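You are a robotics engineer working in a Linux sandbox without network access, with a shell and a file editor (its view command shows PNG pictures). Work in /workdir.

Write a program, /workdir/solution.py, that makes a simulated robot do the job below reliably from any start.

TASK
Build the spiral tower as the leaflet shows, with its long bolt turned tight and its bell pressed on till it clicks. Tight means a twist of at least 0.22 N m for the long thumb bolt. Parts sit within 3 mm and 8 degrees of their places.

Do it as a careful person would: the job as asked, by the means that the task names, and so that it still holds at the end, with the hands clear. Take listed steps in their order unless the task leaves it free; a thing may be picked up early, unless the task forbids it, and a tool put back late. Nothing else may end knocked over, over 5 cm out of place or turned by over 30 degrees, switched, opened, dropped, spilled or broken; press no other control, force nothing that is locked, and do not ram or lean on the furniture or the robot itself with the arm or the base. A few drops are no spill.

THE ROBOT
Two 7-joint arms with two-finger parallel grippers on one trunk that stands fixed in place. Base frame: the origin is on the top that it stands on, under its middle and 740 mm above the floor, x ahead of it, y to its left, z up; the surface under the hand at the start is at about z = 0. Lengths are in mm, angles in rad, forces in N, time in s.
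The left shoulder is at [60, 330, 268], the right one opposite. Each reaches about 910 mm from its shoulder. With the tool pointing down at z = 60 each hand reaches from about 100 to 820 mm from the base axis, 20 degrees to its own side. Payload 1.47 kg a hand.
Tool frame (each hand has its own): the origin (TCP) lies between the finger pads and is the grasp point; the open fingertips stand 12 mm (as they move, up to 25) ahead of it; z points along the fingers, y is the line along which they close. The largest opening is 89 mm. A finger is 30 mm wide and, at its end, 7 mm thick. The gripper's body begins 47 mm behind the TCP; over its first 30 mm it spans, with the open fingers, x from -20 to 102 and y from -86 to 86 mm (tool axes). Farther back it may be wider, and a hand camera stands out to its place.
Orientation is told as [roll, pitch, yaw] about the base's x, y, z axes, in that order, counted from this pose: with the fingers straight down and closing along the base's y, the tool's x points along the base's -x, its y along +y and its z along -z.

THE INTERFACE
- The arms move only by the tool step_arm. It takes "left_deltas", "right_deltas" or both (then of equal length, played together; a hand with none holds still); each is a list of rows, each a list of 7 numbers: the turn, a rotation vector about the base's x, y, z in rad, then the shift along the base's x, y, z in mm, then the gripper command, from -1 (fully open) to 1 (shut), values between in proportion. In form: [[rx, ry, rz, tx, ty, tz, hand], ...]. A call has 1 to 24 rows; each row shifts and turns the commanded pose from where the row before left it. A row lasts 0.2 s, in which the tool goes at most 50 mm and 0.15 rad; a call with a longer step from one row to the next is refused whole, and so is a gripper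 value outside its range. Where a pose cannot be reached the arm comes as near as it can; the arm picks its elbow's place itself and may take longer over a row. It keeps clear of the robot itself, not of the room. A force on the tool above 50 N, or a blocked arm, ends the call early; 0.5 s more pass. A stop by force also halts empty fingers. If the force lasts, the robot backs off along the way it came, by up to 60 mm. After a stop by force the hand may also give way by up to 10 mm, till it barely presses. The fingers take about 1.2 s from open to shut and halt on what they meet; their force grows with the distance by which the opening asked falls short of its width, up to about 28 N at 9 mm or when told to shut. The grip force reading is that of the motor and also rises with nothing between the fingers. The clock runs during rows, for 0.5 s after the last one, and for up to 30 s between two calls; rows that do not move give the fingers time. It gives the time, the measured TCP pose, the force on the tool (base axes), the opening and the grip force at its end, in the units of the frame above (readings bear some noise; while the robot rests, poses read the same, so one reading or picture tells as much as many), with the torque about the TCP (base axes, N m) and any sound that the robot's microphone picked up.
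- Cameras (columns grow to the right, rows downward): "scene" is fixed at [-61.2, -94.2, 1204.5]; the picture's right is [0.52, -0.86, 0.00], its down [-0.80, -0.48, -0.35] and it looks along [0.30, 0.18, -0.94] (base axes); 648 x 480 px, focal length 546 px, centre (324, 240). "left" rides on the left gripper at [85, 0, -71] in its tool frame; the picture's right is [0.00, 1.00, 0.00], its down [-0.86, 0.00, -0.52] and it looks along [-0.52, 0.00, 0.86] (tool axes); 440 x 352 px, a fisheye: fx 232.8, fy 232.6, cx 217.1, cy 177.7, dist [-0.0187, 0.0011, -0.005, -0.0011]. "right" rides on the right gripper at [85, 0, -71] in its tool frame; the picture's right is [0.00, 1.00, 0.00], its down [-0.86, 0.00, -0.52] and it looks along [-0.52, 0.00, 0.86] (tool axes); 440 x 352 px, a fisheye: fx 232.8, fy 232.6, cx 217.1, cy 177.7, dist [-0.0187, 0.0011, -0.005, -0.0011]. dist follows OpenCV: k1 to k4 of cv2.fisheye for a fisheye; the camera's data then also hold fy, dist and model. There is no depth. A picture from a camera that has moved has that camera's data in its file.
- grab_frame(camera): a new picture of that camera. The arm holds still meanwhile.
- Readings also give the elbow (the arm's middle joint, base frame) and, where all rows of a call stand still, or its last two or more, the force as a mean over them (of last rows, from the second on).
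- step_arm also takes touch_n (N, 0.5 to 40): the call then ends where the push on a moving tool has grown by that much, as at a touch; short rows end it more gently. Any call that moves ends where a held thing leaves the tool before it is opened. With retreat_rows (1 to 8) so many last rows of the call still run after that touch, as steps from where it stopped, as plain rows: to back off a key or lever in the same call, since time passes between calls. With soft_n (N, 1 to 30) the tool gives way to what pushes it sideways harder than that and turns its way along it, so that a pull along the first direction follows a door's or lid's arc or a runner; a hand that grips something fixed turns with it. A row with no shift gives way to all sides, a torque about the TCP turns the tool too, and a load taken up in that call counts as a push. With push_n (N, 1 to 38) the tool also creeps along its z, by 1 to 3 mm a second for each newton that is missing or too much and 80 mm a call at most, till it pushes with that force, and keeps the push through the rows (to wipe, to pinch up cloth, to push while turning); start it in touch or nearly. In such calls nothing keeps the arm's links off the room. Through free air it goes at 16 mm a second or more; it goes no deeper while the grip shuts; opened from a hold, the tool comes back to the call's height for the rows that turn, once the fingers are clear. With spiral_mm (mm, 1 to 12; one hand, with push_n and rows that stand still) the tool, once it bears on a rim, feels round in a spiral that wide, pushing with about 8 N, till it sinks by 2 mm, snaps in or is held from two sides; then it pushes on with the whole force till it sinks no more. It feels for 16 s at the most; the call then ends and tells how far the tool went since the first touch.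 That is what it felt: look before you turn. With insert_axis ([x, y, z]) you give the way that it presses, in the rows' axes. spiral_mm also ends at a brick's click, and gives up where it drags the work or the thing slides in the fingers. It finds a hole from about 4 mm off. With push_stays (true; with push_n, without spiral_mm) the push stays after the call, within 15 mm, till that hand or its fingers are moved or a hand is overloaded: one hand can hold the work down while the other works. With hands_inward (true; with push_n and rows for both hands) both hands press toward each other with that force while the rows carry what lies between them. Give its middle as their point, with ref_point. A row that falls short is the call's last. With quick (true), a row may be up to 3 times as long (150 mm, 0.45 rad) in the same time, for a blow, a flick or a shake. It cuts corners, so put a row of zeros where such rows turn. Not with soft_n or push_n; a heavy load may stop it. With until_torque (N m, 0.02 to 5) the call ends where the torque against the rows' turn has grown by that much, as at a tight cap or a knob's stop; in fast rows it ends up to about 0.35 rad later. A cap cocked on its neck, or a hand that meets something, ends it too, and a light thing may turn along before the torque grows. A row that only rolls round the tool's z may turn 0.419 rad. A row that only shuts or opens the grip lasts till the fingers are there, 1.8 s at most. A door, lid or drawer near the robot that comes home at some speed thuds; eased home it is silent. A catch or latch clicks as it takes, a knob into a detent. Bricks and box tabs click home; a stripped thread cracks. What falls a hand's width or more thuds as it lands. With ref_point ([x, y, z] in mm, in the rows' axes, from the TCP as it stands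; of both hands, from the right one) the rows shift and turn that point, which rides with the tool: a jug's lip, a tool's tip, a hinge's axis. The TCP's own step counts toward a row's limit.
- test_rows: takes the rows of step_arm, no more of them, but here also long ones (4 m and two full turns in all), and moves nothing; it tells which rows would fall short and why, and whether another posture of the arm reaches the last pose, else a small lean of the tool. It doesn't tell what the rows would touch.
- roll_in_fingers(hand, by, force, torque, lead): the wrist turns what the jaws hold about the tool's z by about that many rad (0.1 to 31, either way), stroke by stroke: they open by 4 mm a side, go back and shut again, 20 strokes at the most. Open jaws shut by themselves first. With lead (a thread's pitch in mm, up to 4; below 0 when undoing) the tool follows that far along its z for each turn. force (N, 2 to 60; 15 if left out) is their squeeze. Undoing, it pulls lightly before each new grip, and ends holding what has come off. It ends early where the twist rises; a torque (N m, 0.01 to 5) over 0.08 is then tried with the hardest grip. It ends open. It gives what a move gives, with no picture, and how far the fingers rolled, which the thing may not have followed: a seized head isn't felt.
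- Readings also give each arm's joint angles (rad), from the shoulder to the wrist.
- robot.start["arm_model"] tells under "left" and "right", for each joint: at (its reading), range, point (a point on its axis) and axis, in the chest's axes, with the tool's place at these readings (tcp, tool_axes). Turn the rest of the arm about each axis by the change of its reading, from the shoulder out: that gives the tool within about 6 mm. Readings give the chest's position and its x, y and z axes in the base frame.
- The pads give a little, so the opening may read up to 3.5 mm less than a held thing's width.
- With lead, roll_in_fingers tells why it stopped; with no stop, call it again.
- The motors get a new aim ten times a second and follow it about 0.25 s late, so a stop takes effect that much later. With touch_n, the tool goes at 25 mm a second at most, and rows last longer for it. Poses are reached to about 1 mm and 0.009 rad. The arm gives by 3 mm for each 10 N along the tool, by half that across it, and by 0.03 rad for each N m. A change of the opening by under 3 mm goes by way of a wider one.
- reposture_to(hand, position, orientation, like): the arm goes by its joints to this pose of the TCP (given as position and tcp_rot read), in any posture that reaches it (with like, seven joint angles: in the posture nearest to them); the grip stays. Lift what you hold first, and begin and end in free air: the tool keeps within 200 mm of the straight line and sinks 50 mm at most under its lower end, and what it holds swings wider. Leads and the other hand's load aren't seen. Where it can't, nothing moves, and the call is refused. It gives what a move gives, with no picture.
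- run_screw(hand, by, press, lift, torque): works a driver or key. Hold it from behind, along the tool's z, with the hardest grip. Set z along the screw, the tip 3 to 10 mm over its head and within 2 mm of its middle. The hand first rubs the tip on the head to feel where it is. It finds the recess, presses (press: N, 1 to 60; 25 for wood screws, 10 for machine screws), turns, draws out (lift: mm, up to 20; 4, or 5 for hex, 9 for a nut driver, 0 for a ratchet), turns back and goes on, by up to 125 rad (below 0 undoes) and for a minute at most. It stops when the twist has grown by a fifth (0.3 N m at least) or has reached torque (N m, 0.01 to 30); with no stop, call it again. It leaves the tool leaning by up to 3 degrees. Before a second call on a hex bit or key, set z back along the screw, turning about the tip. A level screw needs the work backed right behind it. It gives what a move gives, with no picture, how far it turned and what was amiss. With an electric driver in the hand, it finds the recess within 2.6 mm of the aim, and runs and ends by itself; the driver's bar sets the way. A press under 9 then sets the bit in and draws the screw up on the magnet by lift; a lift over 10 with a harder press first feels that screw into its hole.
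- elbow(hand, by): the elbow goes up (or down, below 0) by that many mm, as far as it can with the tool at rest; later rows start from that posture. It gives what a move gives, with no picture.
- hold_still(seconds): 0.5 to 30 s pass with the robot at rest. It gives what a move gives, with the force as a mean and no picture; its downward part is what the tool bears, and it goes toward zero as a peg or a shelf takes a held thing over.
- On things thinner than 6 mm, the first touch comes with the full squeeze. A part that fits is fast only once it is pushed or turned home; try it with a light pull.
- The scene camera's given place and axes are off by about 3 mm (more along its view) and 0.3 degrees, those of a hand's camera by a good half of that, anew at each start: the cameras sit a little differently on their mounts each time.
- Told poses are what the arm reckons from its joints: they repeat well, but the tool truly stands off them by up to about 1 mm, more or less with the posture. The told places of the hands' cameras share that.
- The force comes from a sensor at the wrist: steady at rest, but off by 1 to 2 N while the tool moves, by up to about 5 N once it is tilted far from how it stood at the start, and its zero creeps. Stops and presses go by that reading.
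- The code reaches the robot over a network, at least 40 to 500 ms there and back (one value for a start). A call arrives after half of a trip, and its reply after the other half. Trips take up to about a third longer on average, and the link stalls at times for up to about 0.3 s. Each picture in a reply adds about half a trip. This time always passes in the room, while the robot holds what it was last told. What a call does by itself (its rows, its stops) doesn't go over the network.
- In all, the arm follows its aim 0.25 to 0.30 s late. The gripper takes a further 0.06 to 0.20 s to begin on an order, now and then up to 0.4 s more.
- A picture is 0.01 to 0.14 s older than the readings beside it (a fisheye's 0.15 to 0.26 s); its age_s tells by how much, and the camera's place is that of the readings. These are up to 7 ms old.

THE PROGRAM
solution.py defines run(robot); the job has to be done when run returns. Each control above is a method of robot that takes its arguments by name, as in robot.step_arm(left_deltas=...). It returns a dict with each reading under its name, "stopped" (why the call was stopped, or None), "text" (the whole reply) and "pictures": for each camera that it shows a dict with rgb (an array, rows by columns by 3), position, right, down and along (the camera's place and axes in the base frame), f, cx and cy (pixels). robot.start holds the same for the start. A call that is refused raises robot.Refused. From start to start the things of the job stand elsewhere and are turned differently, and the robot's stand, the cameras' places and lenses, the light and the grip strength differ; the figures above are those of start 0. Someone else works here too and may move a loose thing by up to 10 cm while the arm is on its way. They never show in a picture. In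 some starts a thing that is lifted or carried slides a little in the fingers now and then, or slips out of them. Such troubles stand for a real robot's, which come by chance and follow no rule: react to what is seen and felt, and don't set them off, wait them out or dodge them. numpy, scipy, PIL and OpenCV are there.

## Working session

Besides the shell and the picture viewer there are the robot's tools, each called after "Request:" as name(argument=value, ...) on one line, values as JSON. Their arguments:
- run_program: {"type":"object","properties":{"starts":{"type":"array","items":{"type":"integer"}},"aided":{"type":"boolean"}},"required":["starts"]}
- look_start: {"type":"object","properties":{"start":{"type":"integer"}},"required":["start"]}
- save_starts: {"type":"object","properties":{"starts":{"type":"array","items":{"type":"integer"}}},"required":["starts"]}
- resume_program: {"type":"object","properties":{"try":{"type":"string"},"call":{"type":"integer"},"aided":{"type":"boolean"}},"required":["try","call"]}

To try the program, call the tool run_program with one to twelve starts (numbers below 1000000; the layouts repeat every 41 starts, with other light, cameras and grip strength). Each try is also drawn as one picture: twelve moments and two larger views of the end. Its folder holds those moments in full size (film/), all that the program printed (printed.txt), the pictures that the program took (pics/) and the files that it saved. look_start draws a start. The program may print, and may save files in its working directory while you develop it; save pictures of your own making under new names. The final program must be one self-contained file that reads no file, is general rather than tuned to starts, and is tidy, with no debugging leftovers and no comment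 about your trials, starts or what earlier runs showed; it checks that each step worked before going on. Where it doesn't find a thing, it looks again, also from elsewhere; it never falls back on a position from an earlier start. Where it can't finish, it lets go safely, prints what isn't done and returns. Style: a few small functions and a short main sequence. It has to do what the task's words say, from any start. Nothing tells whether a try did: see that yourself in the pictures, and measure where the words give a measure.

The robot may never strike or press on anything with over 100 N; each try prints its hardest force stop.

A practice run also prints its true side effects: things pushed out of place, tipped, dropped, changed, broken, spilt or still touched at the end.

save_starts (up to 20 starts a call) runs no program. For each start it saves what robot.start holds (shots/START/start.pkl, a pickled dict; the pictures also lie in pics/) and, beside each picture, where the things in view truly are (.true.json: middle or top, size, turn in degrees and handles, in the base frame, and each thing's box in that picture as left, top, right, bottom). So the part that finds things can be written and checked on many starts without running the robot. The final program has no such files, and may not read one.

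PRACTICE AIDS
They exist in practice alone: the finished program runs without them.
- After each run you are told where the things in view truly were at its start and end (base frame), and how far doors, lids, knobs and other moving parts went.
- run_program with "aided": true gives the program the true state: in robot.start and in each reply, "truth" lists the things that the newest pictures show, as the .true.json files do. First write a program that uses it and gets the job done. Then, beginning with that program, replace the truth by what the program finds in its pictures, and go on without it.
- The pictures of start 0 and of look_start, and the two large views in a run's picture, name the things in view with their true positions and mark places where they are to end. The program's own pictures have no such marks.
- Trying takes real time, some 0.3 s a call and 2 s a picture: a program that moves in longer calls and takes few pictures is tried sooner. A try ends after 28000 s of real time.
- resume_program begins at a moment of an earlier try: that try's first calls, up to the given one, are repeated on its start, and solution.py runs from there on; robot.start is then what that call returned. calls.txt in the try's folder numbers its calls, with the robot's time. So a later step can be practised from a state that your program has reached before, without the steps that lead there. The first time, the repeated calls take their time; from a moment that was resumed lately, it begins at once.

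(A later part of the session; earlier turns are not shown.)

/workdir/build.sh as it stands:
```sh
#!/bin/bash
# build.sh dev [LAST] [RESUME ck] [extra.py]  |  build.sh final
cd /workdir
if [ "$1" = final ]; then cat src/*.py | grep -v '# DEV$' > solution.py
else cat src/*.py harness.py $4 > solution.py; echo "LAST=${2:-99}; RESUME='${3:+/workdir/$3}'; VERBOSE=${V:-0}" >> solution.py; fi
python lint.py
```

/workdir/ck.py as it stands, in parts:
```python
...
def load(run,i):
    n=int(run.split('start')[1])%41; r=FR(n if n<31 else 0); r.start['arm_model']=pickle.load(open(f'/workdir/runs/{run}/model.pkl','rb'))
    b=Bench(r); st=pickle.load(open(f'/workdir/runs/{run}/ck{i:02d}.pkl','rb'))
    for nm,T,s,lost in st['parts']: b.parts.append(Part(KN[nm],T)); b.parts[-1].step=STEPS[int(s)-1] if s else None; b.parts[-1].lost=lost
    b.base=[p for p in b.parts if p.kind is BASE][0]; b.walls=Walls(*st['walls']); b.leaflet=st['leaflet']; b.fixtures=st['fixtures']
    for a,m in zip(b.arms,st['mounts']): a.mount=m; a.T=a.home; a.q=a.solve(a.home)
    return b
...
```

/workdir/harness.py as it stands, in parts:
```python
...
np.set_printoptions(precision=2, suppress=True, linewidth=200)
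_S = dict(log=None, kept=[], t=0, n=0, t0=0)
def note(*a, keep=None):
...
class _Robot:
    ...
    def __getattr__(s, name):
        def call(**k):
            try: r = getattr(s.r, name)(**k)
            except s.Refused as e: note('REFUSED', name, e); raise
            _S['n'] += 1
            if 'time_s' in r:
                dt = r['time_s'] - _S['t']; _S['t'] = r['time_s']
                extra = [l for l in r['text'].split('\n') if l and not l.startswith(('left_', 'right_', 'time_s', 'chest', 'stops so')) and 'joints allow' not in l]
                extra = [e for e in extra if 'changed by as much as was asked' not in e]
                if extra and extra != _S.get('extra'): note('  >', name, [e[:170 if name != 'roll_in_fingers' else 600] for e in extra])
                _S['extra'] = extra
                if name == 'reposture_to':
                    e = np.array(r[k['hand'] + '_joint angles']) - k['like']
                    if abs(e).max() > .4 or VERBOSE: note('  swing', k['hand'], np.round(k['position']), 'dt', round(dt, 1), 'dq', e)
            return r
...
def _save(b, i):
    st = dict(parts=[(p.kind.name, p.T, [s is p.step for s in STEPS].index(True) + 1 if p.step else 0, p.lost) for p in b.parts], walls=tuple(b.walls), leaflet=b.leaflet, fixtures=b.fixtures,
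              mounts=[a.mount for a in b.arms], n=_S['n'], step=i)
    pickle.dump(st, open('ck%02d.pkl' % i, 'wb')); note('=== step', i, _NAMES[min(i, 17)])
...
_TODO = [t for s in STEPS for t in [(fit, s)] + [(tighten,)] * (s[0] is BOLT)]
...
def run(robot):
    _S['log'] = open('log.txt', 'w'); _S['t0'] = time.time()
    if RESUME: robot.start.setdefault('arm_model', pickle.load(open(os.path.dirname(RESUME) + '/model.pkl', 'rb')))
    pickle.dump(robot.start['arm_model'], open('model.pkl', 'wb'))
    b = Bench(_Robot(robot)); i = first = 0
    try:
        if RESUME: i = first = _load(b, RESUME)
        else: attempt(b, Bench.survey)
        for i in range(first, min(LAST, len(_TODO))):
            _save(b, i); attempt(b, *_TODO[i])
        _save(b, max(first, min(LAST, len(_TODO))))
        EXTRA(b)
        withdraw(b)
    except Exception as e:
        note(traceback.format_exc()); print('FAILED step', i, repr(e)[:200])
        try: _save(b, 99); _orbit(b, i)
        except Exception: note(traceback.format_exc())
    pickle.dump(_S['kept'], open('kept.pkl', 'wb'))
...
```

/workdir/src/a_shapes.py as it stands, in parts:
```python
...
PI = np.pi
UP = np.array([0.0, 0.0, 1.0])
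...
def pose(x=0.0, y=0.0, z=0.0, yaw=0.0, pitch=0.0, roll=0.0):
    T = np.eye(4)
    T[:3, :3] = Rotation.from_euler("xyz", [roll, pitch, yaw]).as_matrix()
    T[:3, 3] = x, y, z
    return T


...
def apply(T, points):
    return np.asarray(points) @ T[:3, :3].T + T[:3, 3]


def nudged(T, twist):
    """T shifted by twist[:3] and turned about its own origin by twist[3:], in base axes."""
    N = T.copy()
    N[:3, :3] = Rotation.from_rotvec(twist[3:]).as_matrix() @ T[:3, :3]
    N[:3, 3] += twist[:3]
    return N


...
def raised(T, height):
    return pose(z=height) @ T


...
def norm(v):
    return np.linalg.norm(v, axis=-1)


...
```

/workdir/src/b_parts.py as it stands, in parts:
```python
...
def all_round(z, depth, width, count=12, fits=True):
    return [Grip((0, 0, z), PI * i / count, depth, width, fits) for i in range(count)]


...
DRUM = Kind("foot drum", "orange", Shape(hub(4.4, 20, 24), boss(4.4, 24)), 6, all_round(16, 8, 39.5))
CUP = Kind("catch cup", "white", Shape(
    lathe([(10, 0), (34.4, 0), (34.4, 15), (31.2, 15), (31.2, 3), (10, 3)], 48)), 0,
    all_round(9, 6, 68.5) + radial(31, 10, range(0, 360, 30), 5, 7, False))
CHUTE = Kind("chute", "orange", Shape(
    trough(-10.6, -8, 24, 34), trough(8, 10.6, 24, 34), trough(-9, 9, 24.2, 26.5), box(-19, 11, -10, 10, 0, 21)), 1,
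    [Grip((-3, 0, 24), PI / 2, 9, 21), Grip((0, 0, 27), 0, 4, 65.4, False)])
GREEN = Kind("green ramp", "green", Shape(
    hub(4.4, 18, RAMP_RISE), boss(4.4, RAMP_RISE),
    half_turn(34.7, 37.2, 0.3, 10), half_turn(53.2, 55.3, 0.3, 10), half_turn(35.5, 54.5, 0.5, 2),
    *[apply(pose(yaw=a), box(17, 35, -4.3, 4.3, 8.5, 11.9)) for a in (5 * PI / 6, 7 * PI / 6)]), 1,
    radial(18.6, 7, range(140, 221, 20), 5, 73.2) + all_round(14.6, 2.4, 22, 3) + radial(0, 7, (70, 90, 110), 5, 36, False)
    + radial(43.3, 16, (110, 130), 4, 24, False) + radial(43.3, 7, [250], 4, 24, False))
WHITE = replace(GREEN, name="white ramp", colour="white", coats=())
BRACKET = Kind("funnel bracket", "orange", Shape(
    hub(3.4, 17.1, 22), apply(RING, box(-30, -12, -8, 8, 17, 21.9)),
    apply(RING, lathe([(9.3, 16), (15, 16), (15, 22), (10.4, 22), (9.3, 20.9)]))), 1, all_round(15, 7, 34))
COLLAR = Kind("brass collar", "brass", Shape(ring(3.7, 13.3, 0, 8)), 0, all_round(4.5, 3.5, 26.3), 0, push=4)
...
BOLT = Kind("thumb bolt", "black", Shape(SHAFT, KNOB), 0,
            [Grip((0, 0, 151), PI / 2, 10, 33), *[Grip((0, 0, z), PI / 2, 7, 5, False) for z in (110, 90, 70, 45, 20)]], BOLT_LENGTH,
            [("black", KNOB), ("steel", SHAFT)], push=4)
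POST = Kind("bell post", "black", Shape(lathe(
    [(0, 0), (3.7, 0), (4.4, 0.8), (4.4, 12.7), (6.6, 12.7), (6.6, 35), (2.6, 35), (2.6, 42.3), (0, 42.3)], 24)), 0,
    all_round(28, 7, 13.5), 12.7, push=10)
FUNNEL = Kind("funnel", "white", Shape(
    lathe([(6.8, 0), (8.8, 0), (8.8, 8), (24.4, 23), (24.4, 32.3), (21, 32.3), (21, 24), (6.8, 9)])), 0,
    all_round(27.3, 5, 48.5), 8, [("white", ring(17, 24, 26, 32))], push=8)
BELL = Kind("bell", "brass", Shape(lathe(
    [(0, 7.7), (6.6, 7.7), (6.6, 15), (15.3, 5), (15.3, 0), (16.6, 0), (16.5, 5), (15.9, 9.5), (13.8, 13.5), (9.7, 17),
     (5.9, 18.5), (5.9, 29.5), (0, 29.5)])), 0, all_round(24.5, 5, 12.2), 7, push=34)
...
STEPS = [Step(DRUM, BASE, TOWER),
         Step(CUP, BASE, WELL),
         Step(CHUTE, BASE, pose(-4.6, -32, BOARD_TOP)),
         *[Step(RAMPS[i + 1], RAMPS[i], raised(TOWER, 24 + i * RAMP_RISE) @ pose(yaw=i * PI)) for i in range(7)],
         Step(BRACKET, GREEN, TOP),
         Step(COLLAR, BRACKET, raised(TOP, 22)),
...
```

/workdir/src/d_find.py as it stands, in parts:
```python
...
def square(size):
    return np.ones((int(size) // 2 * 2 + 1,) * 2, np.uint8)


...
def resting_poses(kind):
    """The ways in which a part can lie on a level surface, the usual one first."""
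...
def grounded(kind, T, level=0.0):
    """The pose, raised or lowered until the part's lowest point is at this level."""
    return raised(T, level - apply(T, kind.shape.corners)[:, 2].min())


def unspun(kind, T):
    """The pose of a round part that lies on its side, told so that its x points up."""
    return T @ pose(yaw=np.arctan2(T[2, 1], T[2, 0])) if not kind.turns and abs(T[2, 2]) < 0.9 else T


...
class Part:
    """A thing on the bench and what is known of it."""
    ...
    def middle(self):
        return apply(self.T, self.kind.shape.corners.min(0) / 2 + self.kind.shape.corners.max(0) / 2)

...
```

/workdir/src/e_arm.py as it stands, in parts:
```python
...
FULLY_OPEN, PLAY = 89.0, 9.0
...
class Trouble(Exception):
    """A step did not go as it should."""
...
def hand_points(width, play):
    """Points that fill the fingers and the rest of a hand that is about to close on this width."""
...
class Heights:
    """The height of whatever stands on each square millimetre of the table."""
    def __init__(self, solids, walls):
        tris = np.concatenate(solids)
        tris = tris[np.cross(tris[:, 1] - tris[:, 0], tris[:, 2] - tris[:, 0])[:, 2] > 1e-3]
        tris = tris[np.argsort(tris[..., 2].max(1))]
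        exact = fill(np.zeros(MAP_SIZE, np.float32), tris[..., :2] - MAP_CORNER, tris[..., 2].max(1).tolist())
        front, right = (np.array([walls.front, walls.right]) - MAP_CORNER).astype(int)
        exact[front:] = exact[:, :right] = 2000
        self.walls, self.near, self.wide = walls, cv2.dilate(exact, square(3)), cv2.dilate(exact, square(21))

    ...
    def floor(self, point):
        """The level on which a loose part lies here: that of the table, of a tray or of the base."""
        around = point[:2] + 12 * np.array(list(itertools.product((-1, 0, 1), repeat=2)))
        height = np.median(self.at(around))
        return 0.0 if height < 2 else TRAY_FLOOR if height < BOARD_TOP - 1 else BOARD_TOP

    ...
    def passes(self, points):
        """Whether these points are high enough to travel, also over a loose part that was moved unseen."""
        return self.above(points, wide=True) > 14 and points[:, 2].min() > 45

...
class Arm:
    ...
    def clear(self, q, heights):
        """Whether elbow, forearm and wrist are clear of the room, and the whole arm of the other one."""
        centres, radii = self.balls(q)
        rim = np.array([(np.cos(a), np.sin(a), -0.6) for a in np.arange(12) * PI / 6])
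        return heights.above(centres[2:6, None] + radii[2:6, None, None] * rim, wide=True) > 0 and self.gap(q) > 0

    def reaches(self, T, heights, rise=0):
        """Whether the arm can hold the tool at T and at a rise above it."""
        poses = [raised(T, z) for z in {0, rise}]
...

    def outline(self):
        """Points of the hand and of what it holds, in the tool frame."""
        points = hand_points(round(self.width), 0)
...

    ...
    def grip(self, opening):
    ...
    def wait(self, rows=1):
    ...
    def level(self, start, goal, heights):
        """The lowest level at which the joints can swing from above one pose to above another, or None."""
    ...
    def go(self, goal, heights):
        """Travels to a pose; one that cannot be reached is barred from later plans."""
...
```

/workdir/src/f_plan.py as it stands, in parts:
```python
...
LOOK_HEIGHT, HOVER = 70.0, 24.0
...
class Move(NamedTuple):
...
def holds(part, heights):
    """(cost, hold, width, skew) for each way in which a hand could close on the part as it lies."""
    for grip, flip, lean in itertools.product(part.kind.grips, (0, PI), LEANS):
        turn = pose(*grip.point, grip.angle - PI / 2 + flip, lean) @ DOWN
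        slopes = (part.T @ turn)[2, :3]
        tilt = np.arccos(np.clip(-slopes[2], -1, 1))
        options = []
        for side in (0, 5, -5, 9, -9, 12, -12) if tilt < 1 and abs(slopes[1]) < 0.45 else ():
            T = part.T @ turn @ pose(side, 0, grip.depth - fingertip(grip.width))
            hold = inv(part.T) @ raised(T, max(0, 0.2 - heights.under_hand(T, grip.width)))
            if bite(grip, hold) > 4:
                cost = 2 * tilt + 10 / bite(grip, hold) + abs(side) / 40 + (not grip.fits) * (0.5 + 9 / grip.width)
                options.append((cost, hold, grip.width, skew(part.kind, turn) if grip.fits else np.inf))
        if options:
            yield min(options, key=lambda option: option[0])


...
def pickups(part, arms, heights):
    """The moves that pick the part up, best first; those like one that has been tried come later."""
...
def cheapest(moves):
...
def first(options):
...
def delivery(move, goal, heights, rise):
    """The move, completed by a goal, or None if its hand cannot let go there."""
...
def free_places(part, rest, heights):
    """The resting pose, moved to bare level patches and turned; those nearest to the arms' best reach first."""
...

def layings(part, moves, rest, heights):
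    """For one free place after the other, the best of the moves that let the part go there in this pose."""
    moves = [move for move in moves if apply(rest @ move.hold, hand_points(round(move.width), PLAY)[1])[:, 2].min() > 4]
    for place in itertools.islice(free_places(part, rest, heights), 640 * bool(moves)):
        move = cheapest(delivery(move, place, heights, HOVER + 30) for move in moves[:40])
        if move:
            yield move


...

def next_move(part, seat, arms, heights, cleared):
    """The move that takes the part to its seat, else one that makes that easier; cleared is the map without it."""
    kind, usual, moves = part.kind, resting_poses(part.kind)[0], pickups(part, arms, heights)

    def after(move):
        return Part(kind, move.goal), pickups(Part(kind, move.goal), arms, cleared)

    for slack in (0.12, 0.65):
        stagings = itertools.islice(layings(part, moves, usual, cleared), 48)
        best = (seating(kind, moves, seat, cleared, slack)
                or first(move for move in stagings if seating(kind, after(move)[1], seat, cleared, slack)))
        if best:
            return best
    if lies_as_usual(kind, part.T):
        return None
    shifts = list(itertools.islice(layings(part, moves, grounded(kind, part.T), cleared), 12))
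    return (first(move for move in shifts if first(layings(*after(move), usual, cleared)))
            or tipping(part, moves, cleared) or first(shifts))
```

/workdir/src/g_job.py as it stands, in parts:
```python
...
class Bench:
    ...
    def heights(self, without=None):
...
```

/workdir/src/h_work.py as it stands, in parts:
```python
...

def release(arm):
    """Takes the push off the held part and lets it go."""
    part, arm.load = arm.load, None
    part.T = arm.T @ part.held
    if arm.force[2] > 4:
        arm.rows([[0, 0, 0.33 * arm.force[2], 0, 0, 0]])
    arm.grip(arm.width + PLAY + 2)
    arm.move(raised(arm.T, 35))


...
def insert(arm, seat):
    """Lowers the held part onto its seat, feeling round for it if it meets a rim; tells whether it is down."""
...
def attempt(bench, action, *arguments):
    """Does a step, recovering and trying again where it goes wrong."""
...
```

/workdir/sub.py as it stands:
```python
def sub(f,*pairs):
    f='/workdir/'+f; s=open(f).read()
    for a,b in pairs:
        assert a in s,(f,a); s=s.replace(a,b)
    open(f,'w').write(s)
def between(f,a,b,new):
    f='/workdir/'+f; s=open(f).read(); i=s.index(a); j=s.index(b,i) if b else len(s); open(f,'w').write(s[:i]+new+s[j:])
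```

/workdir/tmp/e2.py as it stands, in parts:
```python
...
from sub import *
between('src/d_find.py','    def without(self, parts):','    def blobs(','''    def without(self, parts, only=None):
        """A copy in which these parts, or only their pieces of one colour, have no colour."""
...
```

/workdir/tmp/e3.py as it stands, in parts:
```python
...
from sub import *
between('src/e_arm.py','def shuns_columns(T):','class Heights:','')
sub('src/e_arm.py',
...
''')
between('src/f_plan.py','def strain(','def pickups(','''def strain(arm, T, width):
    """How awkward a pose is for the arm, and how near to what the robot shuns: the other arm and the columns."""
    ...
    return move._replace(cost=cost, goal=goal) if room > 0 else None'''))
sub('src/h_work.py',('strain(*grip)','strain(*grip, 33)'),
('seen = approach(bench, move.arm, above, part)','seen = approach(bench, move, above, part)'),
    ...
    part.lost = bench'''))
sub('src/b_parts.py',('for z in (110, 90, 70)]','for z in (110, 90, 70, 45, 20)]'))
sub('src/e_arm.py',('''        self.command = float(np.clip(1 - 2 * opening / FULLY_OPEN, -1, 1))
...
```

```bash
cd /workdir && python - <<'E'
from sub import *
sub('src/f_plan.py',
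 ("if tilt < 1 and abs(slopes[1]) < 0.45 else ()", "if tilt < steepest and abs(slopes[1]) < 0.45 else ()"),
 ('''as it lies."""
    for grip, flip''','''as it lies."""
    steepest = 1.4 if part.T[2, 2] < -0.7 else 1.0
    for grip, flip'''))
between('src/f_plan.py','def layings(','def next_move(','''def lets_go(move, rest):
    """Whether the hand stays above a bare table when the part that it holds has this pose."""
    fingers, body = (apply(rest @ move.hold, points)[:, 2].min() for points in hand_points(round(move.width), PLAY))
    return fingers > 0 and body > 4 and (rest @ move.hold)[2, 2] < -0.15


def layings(part, moves, rest, heights, tries=640):
    """For one free place after the other, the best of the moves that let the part go there in this pose."""
    moves = [move for move in moves if lets_go(move, rest)]
    for place in itertools.islice(free_places(part, rest, heights), tries * bool(moves)):
        move = cheapest(delivery(move, place, heights, HOVER + 30) for move in moves[:40])
        if move:
            yield move


def tipping(part, moves, heights):
    """A move that lets the part go as near to its usual pose as the hand allows, so that it tips over into it."""
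    usual, leanings = resting_poses(part.kind)[0], ((0, 0), (0.3, 0), (0.6, 0), (0.8, 0), (1, 0), (1, 15), (1.15, 15))
    options = ((move, grounded(part.kind, nudged(usual, np.r_[0, 0, 0, side * tilt * (usual @ move.hold)[:3, 1]]), lift))
               for (tilt, lift), move, side in itertools.product(leanings, moves, (1, -1)))
    possible = itertools.islice((option for option in options if lets_go(*option)), 16)
    return first(first(layings(part, [move], rest, heights, 160)) for move, rest in possible)


''')
between('src/f_plan.py','    shifts = list(itertools.islice(layings(part, moves, grounded',None,'''    shifts = list(itertools.islice(layings(part, moves, grounded(kind, part.T), cleared), 12))
    return (first(move for move in shifts if first(layings(*after(move), usual, cleared)))
            or tipping(part, moves, cleared) or first(move for move in shifts if tipping(*after(move), cleared)))
''')
sub('src/e_arm.py',("rim = np.array([(np.cos(a), np.sin(a), -0.6) for a in np.arange(12) * PI / 6])","rim = np.array([-UP] + [(np.cos(a), np.sin(a), -0.6) for a in np.arange(12) * PI / 6])"))
sub('src/d_find.py',('''    """The pose of a round part that lies on its side, told so that its x points up."""
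''','''    """The same pose told more plainly: a round part on its side has its x up, and the collar is never upside down."""
    T = T @ pose(z=8, roll=PI) if kind is COLLAR and T[2, 2] < 0 else T
'''))
E
cat > fall.py <<'E'
"""offline: can the planner set right every kind from every resting pose?"""
from ck import *
import time
rng=np.random.default_rng(int(sys.argv[1]) if len(sys.argv)>1 else 0)
def settle(kind,T):
    # crude toppling: nearest resting pose
    if kind in (GREEN,WHITE,CUP,BRACKET,COLLAR) and T[2,2]>0.35: r=resting_poses(kind)[0]
    else:
        d=T[2,:3]; 
        if kind.turns!=1: d=np.array([norm(d[:2]),0,d[2]])
        r=max(resting_poses(kind),key=lambda r:r[2,:3]@d)
    return pose(*Part(kind,T).middle[:2],0,rng.uniform(-PI,PI))@r
for run in sys.argv[2:] or ['019_start7']:
  for si in (0,1,2,3,10,11,12,13,14,15):
    step=STEPS[si]; kind=step.kind
    b=load(run,min(si+(si>12),7 if run=='019_start7' else 99))
    part=[p for p in b.parts if p.kind is kind and not p.step][0]
    for ri,r in enumerate(resting_poses(kind)):
        if ri==0 or kind in(COLLAR,) or (kind in (POST,BOLT) and ri>1): continue
        h=b.heights(without=part); part.T=pose(rng.uniform(200,500),rng.uniform(-400,400),0,rng.uniform(-PI,PI))@r
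        P=[pl for pl in itertools.islice(free_places(part,pose(yaw=rng.uniform(-PI,PI))@r,h),300)]; part.T=P[rng.integers(len(P))]
        out=[]; t0=time.time(); at=part.middle[:2].round()
        for k in range(5):
            m=next_move(part,b.base.T@step.place,b.arms,b.heights(),h)
            if m is None: out.append('NONE'); break
            a,c=(np.degrees(np.arccos(-T[2,2].clip(-1,1)))*np.sign(T[2,0]) for T in (part.T@m.hold,m.goal@m.hold))
            out.append(f'[{m.arm.side[0]} w{m.width:.0f} {a:.0f}>{c:.0f} '+('seat' if m.seats else f'tilt{np.degrees(np.arccos(m.goal[2,2].clip(-1,1))):.0f} z{apply(m.goal,kind.shape.corners)[:,2].min():.0f}')+']')
            if m.seats: break
            part.T=m.goal if any(r[2,:3]@m.goal[2,:3]>.995 for r in resting_poses(kind)) else raised(settle(kind,m.goal),h.floor(m.goal[:3,3]))
        print(kind.name,ri,at,f'{time.time()-t0:.0f}s',*out,flush=True)
E
OMP_NUM_THREADS=1 timeout 550 python fall.py 0 019_start5
```

```text
foot drum 1 [ 436. -112.] 27s NONE
foot drum 2 [406. 367.] 2s [l w40 55>-35 tilt0 z0] [l w40 0>0 seat]
catch cup 1 [436. 392.] 111s [l w68 -0>-0 tilt180 z0] [l w68 -0>-0 tilt180 z0] [l w68 -0>-0 tilt180 z0] [l w68 -0>-0 tilt180 z0] [l w68 -0>-0 tilt180 z0]
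catch cup 2 [437. -84.] 9s [r w68 -5>51 tilt34 z0] [l w68 0>0 seat]
chute 1 [ 319. -531.] 1s [r w65 -24>65 tilt0 z4] [r w21 0>0 seat]
chute 2 [320. 339.] 0s [r w65 54>-35 tilt0 z0] [l w21 0>0 seat]
chute 3 [465. 365.] 7s [l w21 1>1 tilt176 z0] [l w21 -41>69 tilt66 z15] [l w21 0>0 seat]
chute 4 [ 433. -171.] 0s [r w21 -15>45 tilt0 z0] [r w21 0>0 seat]
green ramp 1 [292. 388.] 16s [l w73 -29>79 tilt66 z15] [l w73 0>-0 seat]
green ramp 2 [296. 394.] 0s NONE
green ramp 3 [267. 394.] 0s NONE
green ramp 4 [268. 365.] 6s [l w36 16>16 tilt90 z0] [l w36 7>7 tilt90 z0] [l w36 7>7 tilt90 z0] [l w36 7>7 tilt90 z0] [l w36 7>7 tilt90 z0]
funnel bracket 1 [322. 307.] 32s [l w34 -0>-0 tilt180 z0] [l w34 -35>79 tilt66 z15] [l w34 0>-0 seat]
funnel bracket 2 [489. -88.] 0s NONE
funnel bracket 3 [ 411. -451.] 0s NONE
funnel bracket 4 [381. 480.] 0s NONE
thumb bolt 1 [408. -56.] 2s [l w5 -45>50 tilt85 z0] [l w33 40>-45 seat]
bell post 1 [ 212. -139.] 1s [r w14 -25>65 tilt0 z0] [r w14 0>-0 seat]
funnel 1 [ 436. -112.] 17s NONE
funnel 2 [492. 336.] 0s [l w48 56>0 seat]
bell 1 [355. 362.] 5s [l w12 -1>69 tilt46 z0] [l w12 0>-0 seat]
bell 2 [ 212. -112.] 0s NONE
```

```bash
cd /workdir && cat > tmp/t1.py <<'E'
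import sys; sys.path.insert(0,'/workdir')
from ck import *
b=load('019_start5',0); b.parts=[b.base]; b.fixtures=[]
for kind,ri in ((DRUM,1),(CUP,1),(GREEN,1),(BRACKET,1),(FUNNEL,1),(BELL,2),(CHUTE,3)):
    part=Part(kind,pose(400,200)@resting_poses(kind)[ri]); b.parts=[b.base,part]; H=list(holds(part,b.heights())); usual=resting_poses(kind)[0]
    res={}
    for c,hold,w,sk in H:
        T=part.T@hold; a=round(np.degrees(np.arccos(-T[2,2].clip(-1,1)))*np.sign(T[2,0])); m=Move(c,None,hold,w)
        for lift in (0,15):
          for tilt in np.arange(0,2.2,.05):
            ok=[s for s in (1,-1) if lets_go(m,grounded(kind,nudged(usual,np.r_[0,0,0,s*tilt*(usual@hold)[:3,1]]),lift))]
            if ok: res.setdefault((w,a),{}).setdefault(lift,[]).append(round(np.degrees(tilt))); break
    print(kind.name,' '.join(f'w{k[0]:.0f}/{k[1]}:{min(v.get(0,[999]))},{min(v.get(15,[999]))}' for k,v in sorted(res.items()) if min(v.get(15,[999]))<85))
E
OMP_NUM_THREADS=1 python tmp/t1.py
```

```text
foot drum w40/-45:97,69 w40/-35:80,74 w40/-25:92,83 w40/55:89,80 w40/65:77,69
catch cup w68/-35:77,72 w68/-25:89,83 w68/55:86,77 w68/65:74,69
green ramp w36/-41:63,60 w36/-40:103,80 w36/-38:115,80 w36/-36:115,77 w36/-35:72,69 w36/-33:69,66 w36/-31:69,66 w36/-25:80,74 w36/-23:77,74 w36/-21:74,74 w36/31:89,80 w36/33:89,83 w36/41:80,74 w36/42:83,77 w36/44:83,77 w36/51:74,69 w36/52:74,69 w36/54:74,69 w36/56:95,83 w36/58:95,83 w36/59:92,83 w36/61:66,60 w36/62:66,60 w36/64:66,60 w36/66:80,74 w36/68:86,74 w73/-39:63,60 w73/-37:74,69 w73/-33:77,72 w73/-31:72,66 w73/-30:72,66 w73/-29:69,66 w73/-28:80,77 w73/-24:86,80 w73/-22:83,77 w73/-20:80,74 w73/-19:77,74 w73/29:92,83 w73/39:83,74 w73/40:83,77 w73/41:86,80 w73/47:86,80 w73/49:74,66 w73/50:74,69 w73/51:77,72 w73/53:80,74 w73/57:77,72 w73/59:66,57 w73/60:66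,60 w73/61:69,63 w73/63:72,66
funnel bracket w34/-35:72,66 w34/-25:80,74 w34/35:92,83 w34/45:83,77 w34/55:74,69 w34/65:66,60
funnel w48/-35:95,77 w48/55:89,80 w48/65:77,72
bell 
chute w21/-41:69,63 w21/-39:80,74 w21/-31:77,72 w21/-29:89,83 w21/-21:86,80 w21/51:80,74 w21/59:86,80 w21/61:74,66 w21/69:77,72 w65/-35:123,80 w65/65:100,77
```

```bash
cd /workdir && python - <<'E'
from sub import *
between('src/f_plan.py','    usual, leanings = resting_poses','    possible = ','''    usual, tilts = resting_poses(part.kind)[0], (0, 0.3, 0.6, 0.8, 1, 1.1, 1.2, 1.3, 1.45, 1.6)
    options = ((move, grounded(part.kind, nudged(usual, np.r_[0, 0, 0, side * tilt * (usual @ move.hold)[:3, 1]]), 15 * (tilt > 1)))
               for tilt, move, side in itertools.product(tilts, moves, (1, -1)))
''')
sub('src/f_plan.py',('''        return Part(kind, move.goal), pickups(Part(kind, move.goal), arms, cleared)
''','''        moved = Part(kind, move.goal)
        return moved, pickups(moved, arms, Heights([*cleared.solids, moved.tris], cleared.walls))
'''))
sub('src/e_arm.py',("        self.walls, self.near, self.wide = walls, cv2.dilate(exact, square(3)), cv2.dilate(exact, square(21))",
"        self.solids, self.walls = solids, walls\n        self.near, self.wide = cv2.dilate(exact, square(3)), cv2.dilate(exact, square(21))"))
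sub('src/b_parts.py',("1, all_round(15, 7, 34))","1,\n    all_round(15, 7, 34) + all_round(5, 5, 34, fits=False))"))
E
OMP_NUM_THREADS=1 timeout 550 python fall.py 0 019_start5
```

```text
foot drum 1 [ 436. -112.] 18s [r w40 -35>71 tilt74 z15] [r w40 -5>-5 tilt90 z0] [l w40 55>-35 tilt0 z0] [r w40 0>0 seat]
foot drum 2 [ 465. -143.] 2s [r w40 55>-35 tilt0 z0] [r w40 0>-0 seat]
catch cup 1 [408. 392.] 19s [l w68 65>-46 tilt69 z15] [l w68 0>0 seat]
catch cup 2 [353. 392.] 5s [l w68 -15>58 tilt17 z0] [l w68 0>0 seat]
chute 1 [ 441. -252.] 1s [r w65 4>4 tilt89 z0] [l w65 -24>65 tilt0 z0] [l w21 0>0 seat]
chute 2 [459. 337.] 0s [l w65 -34>55 tilt0 z0] [l w21 0>0 seat]
chute 3 [296. 335.] 3s [l w21 -41>72 tilt63 z15] [l w21 0>0 seat]
chute 4 [432. -54.] 0s [l w21 -15>45 tilt0 z0] [r w21 0>-0 seat]
green ramp 1 [ 295. -526.] 12s [r w36 61>-52 tilt63 z19] [r w73 0>-0 seat]
green ramp 2 [294. 337.] 0s NONE
green ramp 3 [381. 390.] 0s NONE
green ramp 4 [325. 336.] 5s [l w36 -16>58 tilt17 z0] [l w73 0>-0 seat]
funnel bracket 1 [ 322. -530.] 24s [r w34 -45>66 tilt69 z19] [r w34 0>0 seat]
funnel bracket 2 [375. 393.] 5s [l w34 -37>21 tilt34 z0] [l w34 0>0 seat]
funnel bracket 3 [468. -53.] 4s [l w34 -25>19 tilt46 z0] [r w34 0>-0 seat]
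funnel bracket 4 [460. 307.] 5s [r w34 17>42 tilt63 z15] [l w34 0>-0 seat]
thumb bolt 1 [296. 336.] 5s [l w33 -35>-35 tilt180 z0] [r w5 -45>50 tilt85 z0] [l w33 40>-45 seat]
bell post 1 [493. -85.] 6s [r w14 -5>-5 tilt90 z0] [l w14 -25>65 tilt0 z0] [l w14 0>-0 seat]
funnel 1 [ 352. -504.] 11s [r w48 -35>62 tilt83 z15] [l w48 56>0 seat]
funnel 2 [520. 336.] 0s [l w48 56>0 seat]
bell 1 [353. 361.] 3s [l w12 -1>69 tilt46 z0] [l w12 0>-0 seat]
bell 2 [ 464. -196.] 1s NONE
```

```bash
cd /workdir && python - <<'E'
from sub import *
sub('src/h_work.py',
('''def release(arm):
    """Takes the push off the held part and lets it go."""''','''def release(arm, way=35 * UP):
    """Takes the push off the held part, lets it go and draws the hand away."""'''),
("    arm.move(raised(arm.T, 35))\n","    arm.move(pose(*way) @ arm.T)\n"),
("    release(arm)\n    part.T = place\n","    release(arm, -55 * arm.T[:3, 2])\n    part.T = place\n"))
sub('harness.py',
("                dt = r['time_s'] - _S['t']; _S['t'] = r['time_s']\n","                dt = r['time_s'] - _S['t']; _S['t'] = r['time_s']\n                if _S['t'] > _S['cap']: _S['cap'] = 1e9; raise RuntimeError('step took too long')\n"),
("_S = dict(log=None,","_S = dict(cap=1e9, log=None,"),
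("            _save(b, i); attempt(b, *_TODO[i])\n","            _S['cap'] = (_S['t'] or robot.start['time_s']) + 600; _save(b, i); attempt(b, *_TODO[i])\n        _S['cap'] = 1e9\n"))
E
cat > inject.py <<'E'

# ---- fault injection: drop parts on the way
_pick, _dropped, _rng = pick, set(), []
def pick(bench, move, part):
    _pick(bench, move, part)
    if not _rng: _rng.append(np.random.default_rng(int(abs(bench.base.T[0, 3] * 1000)) % 99991))
    rng, arm = _rng[0], move.arm
    if part in _dropped or rng.random() > (.25 if part.kind.shape is GREEN.shape else .6): _dropped.add(part); return
    _dropped.add(part); heights = bench.heights(without=part); goal = move.goal @ move.hold
    for _ in range(60):
        f, a, tilt = rng.uniform(0, 1), rng.uniform(0, 2 * PI), rng.uniform(0, 1)
        T = nudged(arm.T, np.r_[f * (goal - arm.T)[:2, 3], rng.uniform(50, 90 + 100 * f), tilt * np.cos(a), tilt * np.sin(a), 0])
        if arm.reaches(T, heights) and heights.passes(apply(T, arm.outline())) and arm.level(arm.T, T, heights) is not None:
            bench.go(arm, T); arm.grip(arm.width + 14); arm.wait(2); arm.grip(0)
            raise Trouble('INJECTED %s at %s tilt %.1f' % (part.kind.name, T[:3, 3].round(), tilt))
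E
./build.sh dev 99 "" inject.py
```

```text
(no output)
```

Request:
run_program(starts=[2,4,6,9,10,11])

```text
start 2: the program ran to its end; ended at 2610 s after 1232 calls; force stops 0; side effects: none; picture: runs/020_start2/film.png
truly, at the start (base frame, mm): spiral tower base middle [343.0, -33.0, 14.0], turned 88.0 degrees; foot drum middle [177.0, -74.0, 15.0], turned 125.0 degrees; catch cup middle [420.0, -543.0, 8.0], turned -110.0 degrees; run-out chute middle [384.0, -205.0, 21.0], turned 102.0 degrees; spiral ramp middle [170.0, 35.0, 11.0], turned 81.0 degrees; spiral ramp middle [381.0, 422.0, 15.0], turned 101.0 degrees; spiral ramp middle [184.0, -196.0, 14.0], turned -167.0 degrees; spiral ramp middle [442.0, 275.0, 15.0], turned -5.0 degrees; spiral ramp middle [522.0, 477.0, 14.0], turned 26.0 degrees; spiral ramp middle [256.0, 426.0, 15.0], turned -3.0 degrees; spiral ramp middle [345.0, 280.0, 15.0], turned -6.0 degrees; funnel bracket middle [477.0, -284.0, 15.0], turned -147.0 degrees; brass collar middle [564.0, -289.0, 4.0], turned -98.0 degrees; ball funnel middle [475.0, -31.0, 16.0], turned -141.0 degrees; bell post middle [448.0, -464.0, 22.0], turned 72.0 degrees; long thumb bolt middle [307.0, -503.0, 11.0], turned 168.0 degrees
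truly, at the end (base frame, mm): spiral tower base middle [343.0, -33.0, 14.0], turned 88.0 degrees; foot drum middle [329.0, -72.0, 37.0], turned 148.0 degrees; catch cup middle [377.0, 26.0, 30.0], turned 51.0 degrees; run-out chute middle [375.0, -38.0, 39.0], turned 88.0 degrees; spiral ramp middle [329.0, -90.0, 57.0], turned 88.0 degrees; spiral ramp middle [330.0, -55.0, 93.0], turned -92.0 degrees; spiral ramp middle [329.0, -90.0, 81.0], turned 88.0 degrees; spiral ramp middle [330.0, -55.0, 69.0], turned -92.0 degrees; spiral ramp middle [329.0, -90.0, 129.0], turned 88.0 degrees; spiral ramp middle [330.0, -54.0, 117.0], turned -92.0 degrees; spiral ramp middle [329.0, -90.0, 105.0], turned 88.0 degrees; funnel bracket middle [310.0, -82.0, 141.0], turned 88.0 degrees; brass collar middle [329.0, -72.0, 156.0], turned -54.0 degrees; ball funnel middle [290.0, -93.0, 160.0], turned -70.0 degrees; bell post middle [377.0, 26.0, 36.0], turned 120.0 degrees; long thumb bolt middle [329.0, -73.0, 99.0], turned -132.0 degrees

start 4: the program ran to its end; ended at 1400 s after 645 calls; force stops 0; side effects: none; picture: runs/020_start4/film.png
truly, at the start (base frame, mm): spiral tower base middle [279.0, 143.0, 14.0], turned 174.0 degrees; foot drum middle [183.0, 9.0, 15.0], turned -35.0 degrees; catch cup middle [245.0, -255.0, 12.0], turned 12.0 degrees; run-out chute middle [471.0, 66.0, 17.0], turned -123.0 degrees; spiral ramp middle [160.0, 484.0, 11.0], turned 20.0 degrees; spiral ramp middle [365.0, 485.0, 15.0], turned -5.0 degrees; spiral ramp middle [390.0, -124.0, 15.0], turned 117.0 degrees; spiral ramp middle [498.0, 400.0, 16.0], turned -133.0 degrees; spiral ramp middle [538.0, 547.0, 12.0], turned 92.0 degrees; spiral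 ramp middle [268.0, 485.0, 15.0], turned -1.0 degrees; spiral ramp middle [364.0, 343.0, 15.0], turned -4.0 degrees; funnel bracket middle [235.0, -426.0, 11.0], turned 101.0 degrees; brass collar middle [398.0, -262.0, 8.0], turned -134.0 degrees; ball funnel middle [568.0, -368.0, 16.0], turned 15.0 degrees; bell post middle [549.0, -153.0, 22.0], turned -28.0 degrees; long thumb bolt middle [333.0, -226.0, 20.0], turned 90.0 degrees
truly, at the end (base frame, mm): spiral tower base middle [279.0, 143.0, 14.0], turned 174.0 degrees; foot drum middle [317.0, 125.0, 37.0], turned -6.0 degrees; catch cup middle [223.0, 182.0, 30.0], turned 35.0 degrees; run-out chute middle [287.0, 174.0, 39.0], turned 173.0 degrees; spiral ramp middle [160.0, 484.0, 11.0], turned 20.0 degrees; spiral ramp middle [365.0, 486.0, 15.0], turned -5.0 degrees; spiral ramp middle [390.0, -124.0, 15.0], turned 117.0 degrees; spiral ramp middle [496.0, 404.0, 16.0], turned -129.0 degrees; spiral ramp middle [539.0, 547.0, 12.0], turned 92.0 degrees; spiral ramp middle [268.0, 485.0, 15.0], turned -1.0 degrees; spiral ramp middle [356.0, 123.0, 46.0], turned 177.0 degrees; funnel bracket middle [235.0, -426.0, 11.0], turned 101.0 degrees; brass collar middle [398.0, -262.0, 8.0], turned -133.0 degrees; ball funnel middle [568.0, -368.0, 16.0], turned 15.0 degrees; bell post middle [549.0, -153.0, 22.0], turned -28.0 degrees; long thumb bolt middle [332.0, -221.0, 13.0], turned 86.0 degrees
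FAILED step 3 RuntimeError('step took too long')

start 6: the program ran to its end; ended at 723 s after 275 calls; force stops 0; side effects: none; picture: runs/020_start6/film.png
truly, at the start (base frame, mm): spiral tower base middle [385.0, -46.0, 14.0], turned 91.0 degrees; foot drum middle [243.0, -253.0, 19.0], turned -148.0 degrees; catch cup middle [350.0, -435.0, 12.0], turned -26.0 degrees; run-out chute middle [192.0, -56.0, 17.0], turned 62.0 degrees; spiral ramp middle [269.0, 178.0, 15.0], turned 2.0 degrees; spiral ramp middle [366.0, 322.0, 15.0], turned -4.0 degrees; spiral ramp middle [385.0, -278.0, 15.0], turned -1.0 degrees; spiral ramp middle [572.0, 241.0, 11.0], turned 133.0 degrees; spiral ramp middle [525.0, 388.0, 14.0], turned 36.0 degrees; spiral ramp middle [269.0, 321.0, 15.0], turned 0.0 degrees; spiral ramp middle [366.0, 180.0, 15.0], turned -3.0 degrees; funnel bracket middle [620.0, -332.0, 11.0], turned -43.0 degrees; brass collar middle [174.0, -378.0, 4.0], turned 81.0 degrees; ball funnel middle [620.0, -494.0, 16.0], turned -92.0 degrees; bell post middle [431.0, -552.0, 22.0], turned 72.0 degrees; long thumb bolt middle [475.0, -420.0, 15.0], turned -104.0 degrees
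truly, at the end (base frame, mm): spiral tower base middle [385.0, -46.0, 14.0], turned 91.0 degrees; foot drum middle [467.0, 91.0, 21.0], turned -33.0 degrees; catch cup middle [350.0, -435.0, 12.0], turned -26.0 degrees; run-out chute middle [192.0, -56.0, 17.0], turned 62.0 degrees; spiral ramp middle [269.0, 178.0, 15.0], turned 2.0 degrees; spiral ramp middle [366.0, 322.0, 15.0], turned -4.0 degrees; spiral ramp middle [385.0, -278.0, 15.0], turned -1.0 degrees; spiral ramp middle [572.0, 241.0, 11.0], turned 133.0 degrees; spiral ramp middle [525.0, 388.0, 14.0], turned 36.0 degrees; spiral ramp middle [269.0, 321.0, 15.0], turned 0.0 degrees; spiral ramp middle [366.0, 180.0, 15.0], turned -3.0 degrees; funnel bracket middle [620.0, -332.0, 11.0], turned -43.0 degrees; brass collar middle [174.0, -378.0, 4.0], turned 81.0 degrees; ball funnel middle [620.0, -494.0, 16.0], turned -92.0 degrees; bell post middle [431.0, -552.0, 22.0], turned 72.0 degrees; long thumb bolt middle [475.0, -420.0, 15.0], turned -104.0 degrees
FAILED step 0 RuntimeError('step took too long')

start 9: the program ran to its end; ended at 1427 s after 763 calls; force stops 0; side effects: none; picture: runs/020_start9/film.png
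truly, at the start (base frame, mm): spiral tower base middle [227.0, -43.0, 14.0], turned 4.0 degrees; foot drum middle [484.0, -114.0, 15.0], turned 26.0 degrees; catch cup middle [172.0, -513.0, 8.0], turned -89.0 degrees; run-out chute middle [425.0, -485.0, 21.0], turned -9.0 degrees; spiral ramp middle [183.0, 159.0, 11.0], turned -54.0 degrees; spiral ramp middle [366.0, 322.0, 15.0], turned -4.0 degrees; spiral ramp middle [334.0, -271.0, 15.0], turned -99.0 degrees; spiral ramp middle [463.0, 180.0, 15.0], turned -2.0 degrees; spiral ramp middle [463.0, 321.0, 15.0], turned 1.0 degrees; spiral ramp middle [209.0, 391.0, 13.0], turned -140.0 degrees; spiral ramp middle [338.0, 169.0, 15.0], turned 144.0 degrees; funnel bracket middle [193.0, -221.0, 11.0], turned -155.0 degrees; brass collar middle [201.0, -345.0, 4.0], turned 126.0 degrees; ball funnel middle [483.0, -421.0, 20.0], turned -97.0 degrees; bell post middle [364.0, -561.0, 22.0], turned 44.0 degrees; long thumb bolt middle [537.0, -561.0, 9.0], turned -67.0 degrees
truly, at the end (base frame, mm): spiral tower base middle [227.0, -43.0, 14.0], turned 4.0 degrees; catch cup middle [289.0, -69.0, 30.0], turned -69.0 degrees; run-out chute middle [225.0, -75.0, 39.0], turned 5.0 degrees; spiral ramp middle [168.0, -34.0, 57.0], turned 4.0 degrees; spiral ramp middle [204.0, -31.0, 93.0], turned -176.0 degrees; spiral ramp middle [169.0, -33.0, 105.0], turned 4.0 degrees; spiral ramp middle [204.0, -31.0, 69.0], turned -176.0 degrees; spiral ramp middle [169.0, -33.0, 129.0], turned 4.0 degrees; spiral ramp middle [204.0, -31.0, 117.0], turned -176.0 degrees; spiral ramp middle [169.0, -33.0, 81.0], turned 4.0 degrees; funnel bracket middle [174.0, -13.0, 140.0], turned 4.0 degrees; brass collar middle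 [244.0, -231.0, 8.0], turned -60.0 degrees; ball funnel middle [483.0, -421.0, 20.0], turned -97.0 degrees; bell post middle [364.0, -561.0, 22.0], turned 44.0 degrees; long thumb bolt middle [537.0, -561.0, 9.0], turned -67.0 degrees; brass bell middle [265.0, -367.0, 18.0], turned 8.0 degrees
FAILED step 11 Trouble('no grip suits the brass collar')

start 10: the program ran to its end; ended at 1405 s after 641 calls; force stops 0; side effects: none; picture: runs/020_start10/film.png
truly, at the start (base frame, mm): spiral tower base middle [286.0, -130.0, 14.0], turned 174.0 degrees; foot drum middle [217.0, -674.0, 15.0], turned 161.0 degrees; catch cup middle [111.0, -446.0, 8.0], turned -139.0 degrees; run-out chute middle [377.0, -688.0, 17.0], turned 52.0 degrees; spiral ramp middle [124.0, 77.0, 11.0], turned -8.0 degrees; spiral ramp middle [316.0, 222.0, 15.0], turned -4.0 degrees; spiral ramp middle [315.0, -387.0, 15.0], turned 3.0 degrees; spiral ramp middle [413.0, 80.0, 15.0], turned -2.0 degrees; spiral ramp middle [413.0, 221.0, 15.0], turned 1.0 degrees; spiral ramp middle [219.0, 221.0, 15.0], turned 0.0 degrees; spiral ramp middle [280.0, 108.0, 15.0], turned -93.0 degrees; funnel bracket middle [335.0, -502.0, 15.0], turned 176.0 degrees; brass collar middle [310.0, -673.0, 4.0], turned -125.0 degrees; ball funnel middle [227.0, -542.0, 20.0], turned -12.0 degrees; bell post middle [566.0, -478.0, 22.0], turned -35.0 degrees; long thumb bolt middle [428.0, -333.0, 13.0], turned 46.0 degrees
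truly, at the end (base frame, mm): spiral tower base middle [286.0, -130.0, 14.0], turned 174.0 degrees; foot drum middle [325.0, -147.0, 37.0], turned -126.0 degrees; catch cup middle [230.0, -93.0, 30.0], turned -131.0 degrees; run-out chute middle [294.0, -99.0, 39.0], turned 174.0 degrees; spiral ramp middle [124.0, 77.0, 11.0], turned -8.0 degrees; spiral ramp middle [327.0, 193.0, 15.0], turned -6.0 degrees; spiral ramp middle [312.0, 82.0, 15.0], turned -113.0 degrees; spiral ramp middle [307.0, -145.0, 69.0], turned -5.0 degrees; spiral ramp middle [424.0, 189.0, 15.0], turned -1.0 degrees; spiral ramp middle [230.0, 194.0, 15.0], turned -2.0 degrees; spiral ramp middle [342.0, -148.0, 57.0], turned 174.0 degrees; funnel bracket middle [335.0, -502.0, 15.0], turned 176.0 degrees; brass collar middle [310.0, -673.0, 4.0], turned -125.0 degrees; ball funnel middle [227.0, -542.0, 20.0], turned -12.0 degrees; bell post middle [566.0, -478.0, 22.0], turned -35.0 degrees; long thumb bolt middle [428.0, -333.0, 13.0], turned 46.0 degrees
FAILED step 5 RuntimeError('step took too long')

start 11: the program ran to its end; ended at 1844 s after 961 calls; force stops 0; side effects: none; picture: runs/020_start11/film.png
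truly, at the start (base frame, mm): spiral tower base middle [220.0, -5.0, 14.0], turned -29.0 degrees; foot drum middle [354.0, -377.0, 19.0], turned 178.0 degrees; catch cup middle [257.0, -346.0, 12.0], turned 28.0 degrees; run-out chute middle [580.0, -461.0, 17.0], turned -34.0 degrees; spiral ramp middle [269.0, 228.0, 15.0], turned 2.0 degrees; spiral ramp middle [383.0, 462.0, 13.0], turned 151.0 degrees; spiral ramp middle [365.0, -237.0, 15.0], turned 3.0 degrees; spiral ramp middle [463.0, 230.0, 15.0], turned -2.0 degrees; spiral ramp middle [540.0, 409.0, 14.0], turned 7.0 degrees; spiral ramp middle [269.0, 371.0, 15.0], turned 0.0 degrees; spiral ramp middle [366.0, 230.0, 15.0], turned -3.0 degrees; funnel bracket middle [603.0, -272.0, 11.0], turned -165.0 degrees; brass collar middle [280.0, -257.0, 8.0], turned 32.0 degrees; ball funnel middle [436.0, -78.0, 16.0], turned -113.0 degrees; bell post middle [181.0, -188.0, 22.0], turned -104.0 degrees; long thumb bolt middle [448.0, -282.0, 13.0], turned 37.0 degrees
truly, at the end (base frame, mm): spiral tower base middle [221.0, -6.0, 14.0], turned -29.0 degrees; catch cup middle [258.0, -62.0, 30.0], turned 33.0 degrees; run-out chute middle [202.0, -31.0, 39.0], turned -29.0 degrees; spiral ramp middle [178.0, 33.0, 57.0], turned -29.0 degrees; spiral ramp middle [383.0, 462.0, 13.0], turned 151.0 degrees; spiral ramp middle [178.0, 34.0, 81.0], turned -29.0 degrees; spiral ramp middle [209.0, 16.0, 69.0], turned 151.0 degrees; spiral ramp middle [541.0, 409.0, 14.0], turned 7.0 degrees; spiral ramp middle [425.0, 59.0, 11.0], turned -4.0 degrees; spiral ramp middle [366.0, 230.0, 15.0], turned -3.0 degrees; funnel bracket middle [603.0, -272.0, 11.0], turned -165.0 degrees; brass collar middle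 [280.0, -257.0, 8.0], turned 32.0 degrees; ball funnel middle [436.0, -78.0, 16.0], turned -113.0 degrees; bell post middle [181.0, -188.0, 22.0], turned -104.0 degrees; long thumb bolt middle [448.0, -282.0, 13.0], turned 37.0 degrees; ramp tray middle [365.0, 300.0, 5.0], turned -90.0 degrees
FAILED step 6 RuntimeError('step took too long')
```

```bash
cd /workdir; cat > tr <<'E'
#!/bin/bash
# tr RUN : troubles per start
for d in runs/$1*; do echo "-- ${d#runs/}"; awk '/=== step/{s=$5} /TROUBLE|REFUSED|refound|heard|left the tool|spiral/{ split($2,t,"/"); m=substr($0,index($0,$3),80); if(m!=last) print "  s" s, $1, t[1] "s", m; last=m}' $d/log.txt | grep -v -e '> .*left the tool' -e 'heard: snap' | sed 's/TROUBLE //' | head -${N:-12}; done
E
N=26 ./tr 020
```

```text
-- 020_start10
  s0 64 134s stopped (right hand): the held thing left the tool; the commanded pose i
  s0 101 201s spiral [ 0.57 -1.08 -0.03  0.    0.    0.  ]
  s1 120 231s REFUSED reposture_to it found no way there; nothing moved
  s2 172 313s INJECTED chute at [ 328. -342.  130.] tilt 0.0
  s2 197 368s the hand fell short
  s2 313 590s spiral [-1.58  0.58 -0.6   0.   -0.03 -0.  ]
  s3 336 624s INJECTED green ramp at [301.  49. 100.] tilt 0.1
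  s5 423 789s stopped (right hand): the held thing left the tool; the commanded pose i
  s5 490 994s REFUSED reposture_to it found no way there; nothing moved
  s5 564 1180s the fingers missed the green ramp
-- 020_start11
  s0 65 147s the fingers missed the foot drum
  s0 103 229s spiral [ 1.13 -0.58 -0.19 -0.    0.02  0.  ]
  s1 126 270s INJECTED catch cup at [260. -78. 176.] tilt 0.6
  s1 172 434s REFUSED reposture_to it found no way there; nothing moved
  s3 301 731s INJECTED green ramp at [226. 121. 109.] tilt 0.3
  s3 368 959s REFUSED reposture_to it found no way there; nothing moved
  s6 488 1178s INJECTED white ramp at [297. 311. 116.] tilt 0.7
  s6 518 1272s the fingers missed the white ramp
  s6 561 1396s the hand fell short
  s6 787 1650s the white ramp is not to be found
-- 020_start2
  s0 68 132s INJECTED foot drum at [321. -73. 129.] tilt 0.7
  s1 141 257s INJECTED catch cup at [385. -87. 180.] tilt 0.5
  s1 174 349s REFUSED reposture_to it found no way there; nothing moved
  s1 224 532s the hand fell short
  s2 286 633s spiral [-0.06  0.07  3.38  0.03 -0.   -0.  ]
  s7 416 803s INJECTED green ramp at [338. 151. 127.] tilt 0.7
  s7 444 891s the fingers missed the green ramp
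  s7 500 1056s REFUSED reposture_to it found no way there; nothing moved
  s7 504 1063s the green ramp has slid in the fingers
  s7 542 1162s REFUSED reposture_to it found no way there; nothing moved
  s9 662 1375s spiral [ 2.28 -0.31  3.15 -0.    0.   -0.  ]
  s10 696 1418s INJECTED funnel bracket at [ 440. -249.  112.] tilt 0.2
  s12 789 1560s INJECTED thumb bolt at [ 330. -269.  109.] tilt 0.2
  s14 909 1919s spiral [ 0.14  0.73 -0.39  0.04 -0.03 -0.  ]
  s15 930 1945s > step_arm ['heard: thud']
  s15 932 1948s INJECTED funnel at [441. -43. 152.] tilt 0.2
  s15 996 2110s no grip suits the funnel
  s15 1065 2329s REFUSED reposture_to it found no way there; nothing moved
  s15 1067 2335s > reposture_to ['heard: thud', 'stopped (right hand): the held thing left the to
  s15 1067 2335s stopped (right hand): the held thing left the tool; the commanded pose i
  s16 1170 2508s stopped in row 8 (left hand): the held thing left the tool; the commande
-- 020_start4
  s2 164 284s INJECTED chute at [302. 167. 171.] tilt 0.3
  s2 191 331s no grip suits the chute
  s2 362 704s REFUSED reposture_to it found no way there; nothing moved
  s2 393 767s spiral [-0.46  0.07  0.32 -0.   -0.   -0.03]
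  s3 432 862s the fingers missed the green ramp
  s3 466 977s REFUSED reposture_to it found no way there; nothing moved
  s3 605 1304s the green ramp does not sit on its seat
-- 020_start6
  s0 69 147s INJECTED foot drum at [ 309. -168.   91.] tilt 0.5
  s0 131 329s REFUSED reposture_to it found no way there; nothing moved
  s99 256 701s > step_arm ['heard: thud']
-- 020_start9
  s4 194 310s INJECTED white ramp at [431. 147.  87.] tilt 0.3
  s6 275 464s INJECTED white ramp at [354. 291. 119.] tilt 0.5
  s7 336 589s > step_arm ['head pan, tilt: [-0.11, 1.103]', 'heard: thud']
  s7 338 592s INJECTED green ramp at [ 234. -139.  146.] tilt 0.2
  s8 408 732s INJECTED white ramp at [334.  91. 152.] tilt 0.6
  s8 445 814s spiral [ 2.79  2.08  0.37 -0.03  0.01  0.  ]
  s10 496 889s INJECTED funnel bracket at [185. -47. 187.] tilt 0.5
  s11 568 1035s > step_arm ['head pan, tilt: [-0.11, 1.103]', 'heard: thud']
  s11 570 1037s INJECTED brass collar at [ 249. -250.  125.] tilt 0.2
  s11 602 1100s no grip suits the brass collar
```

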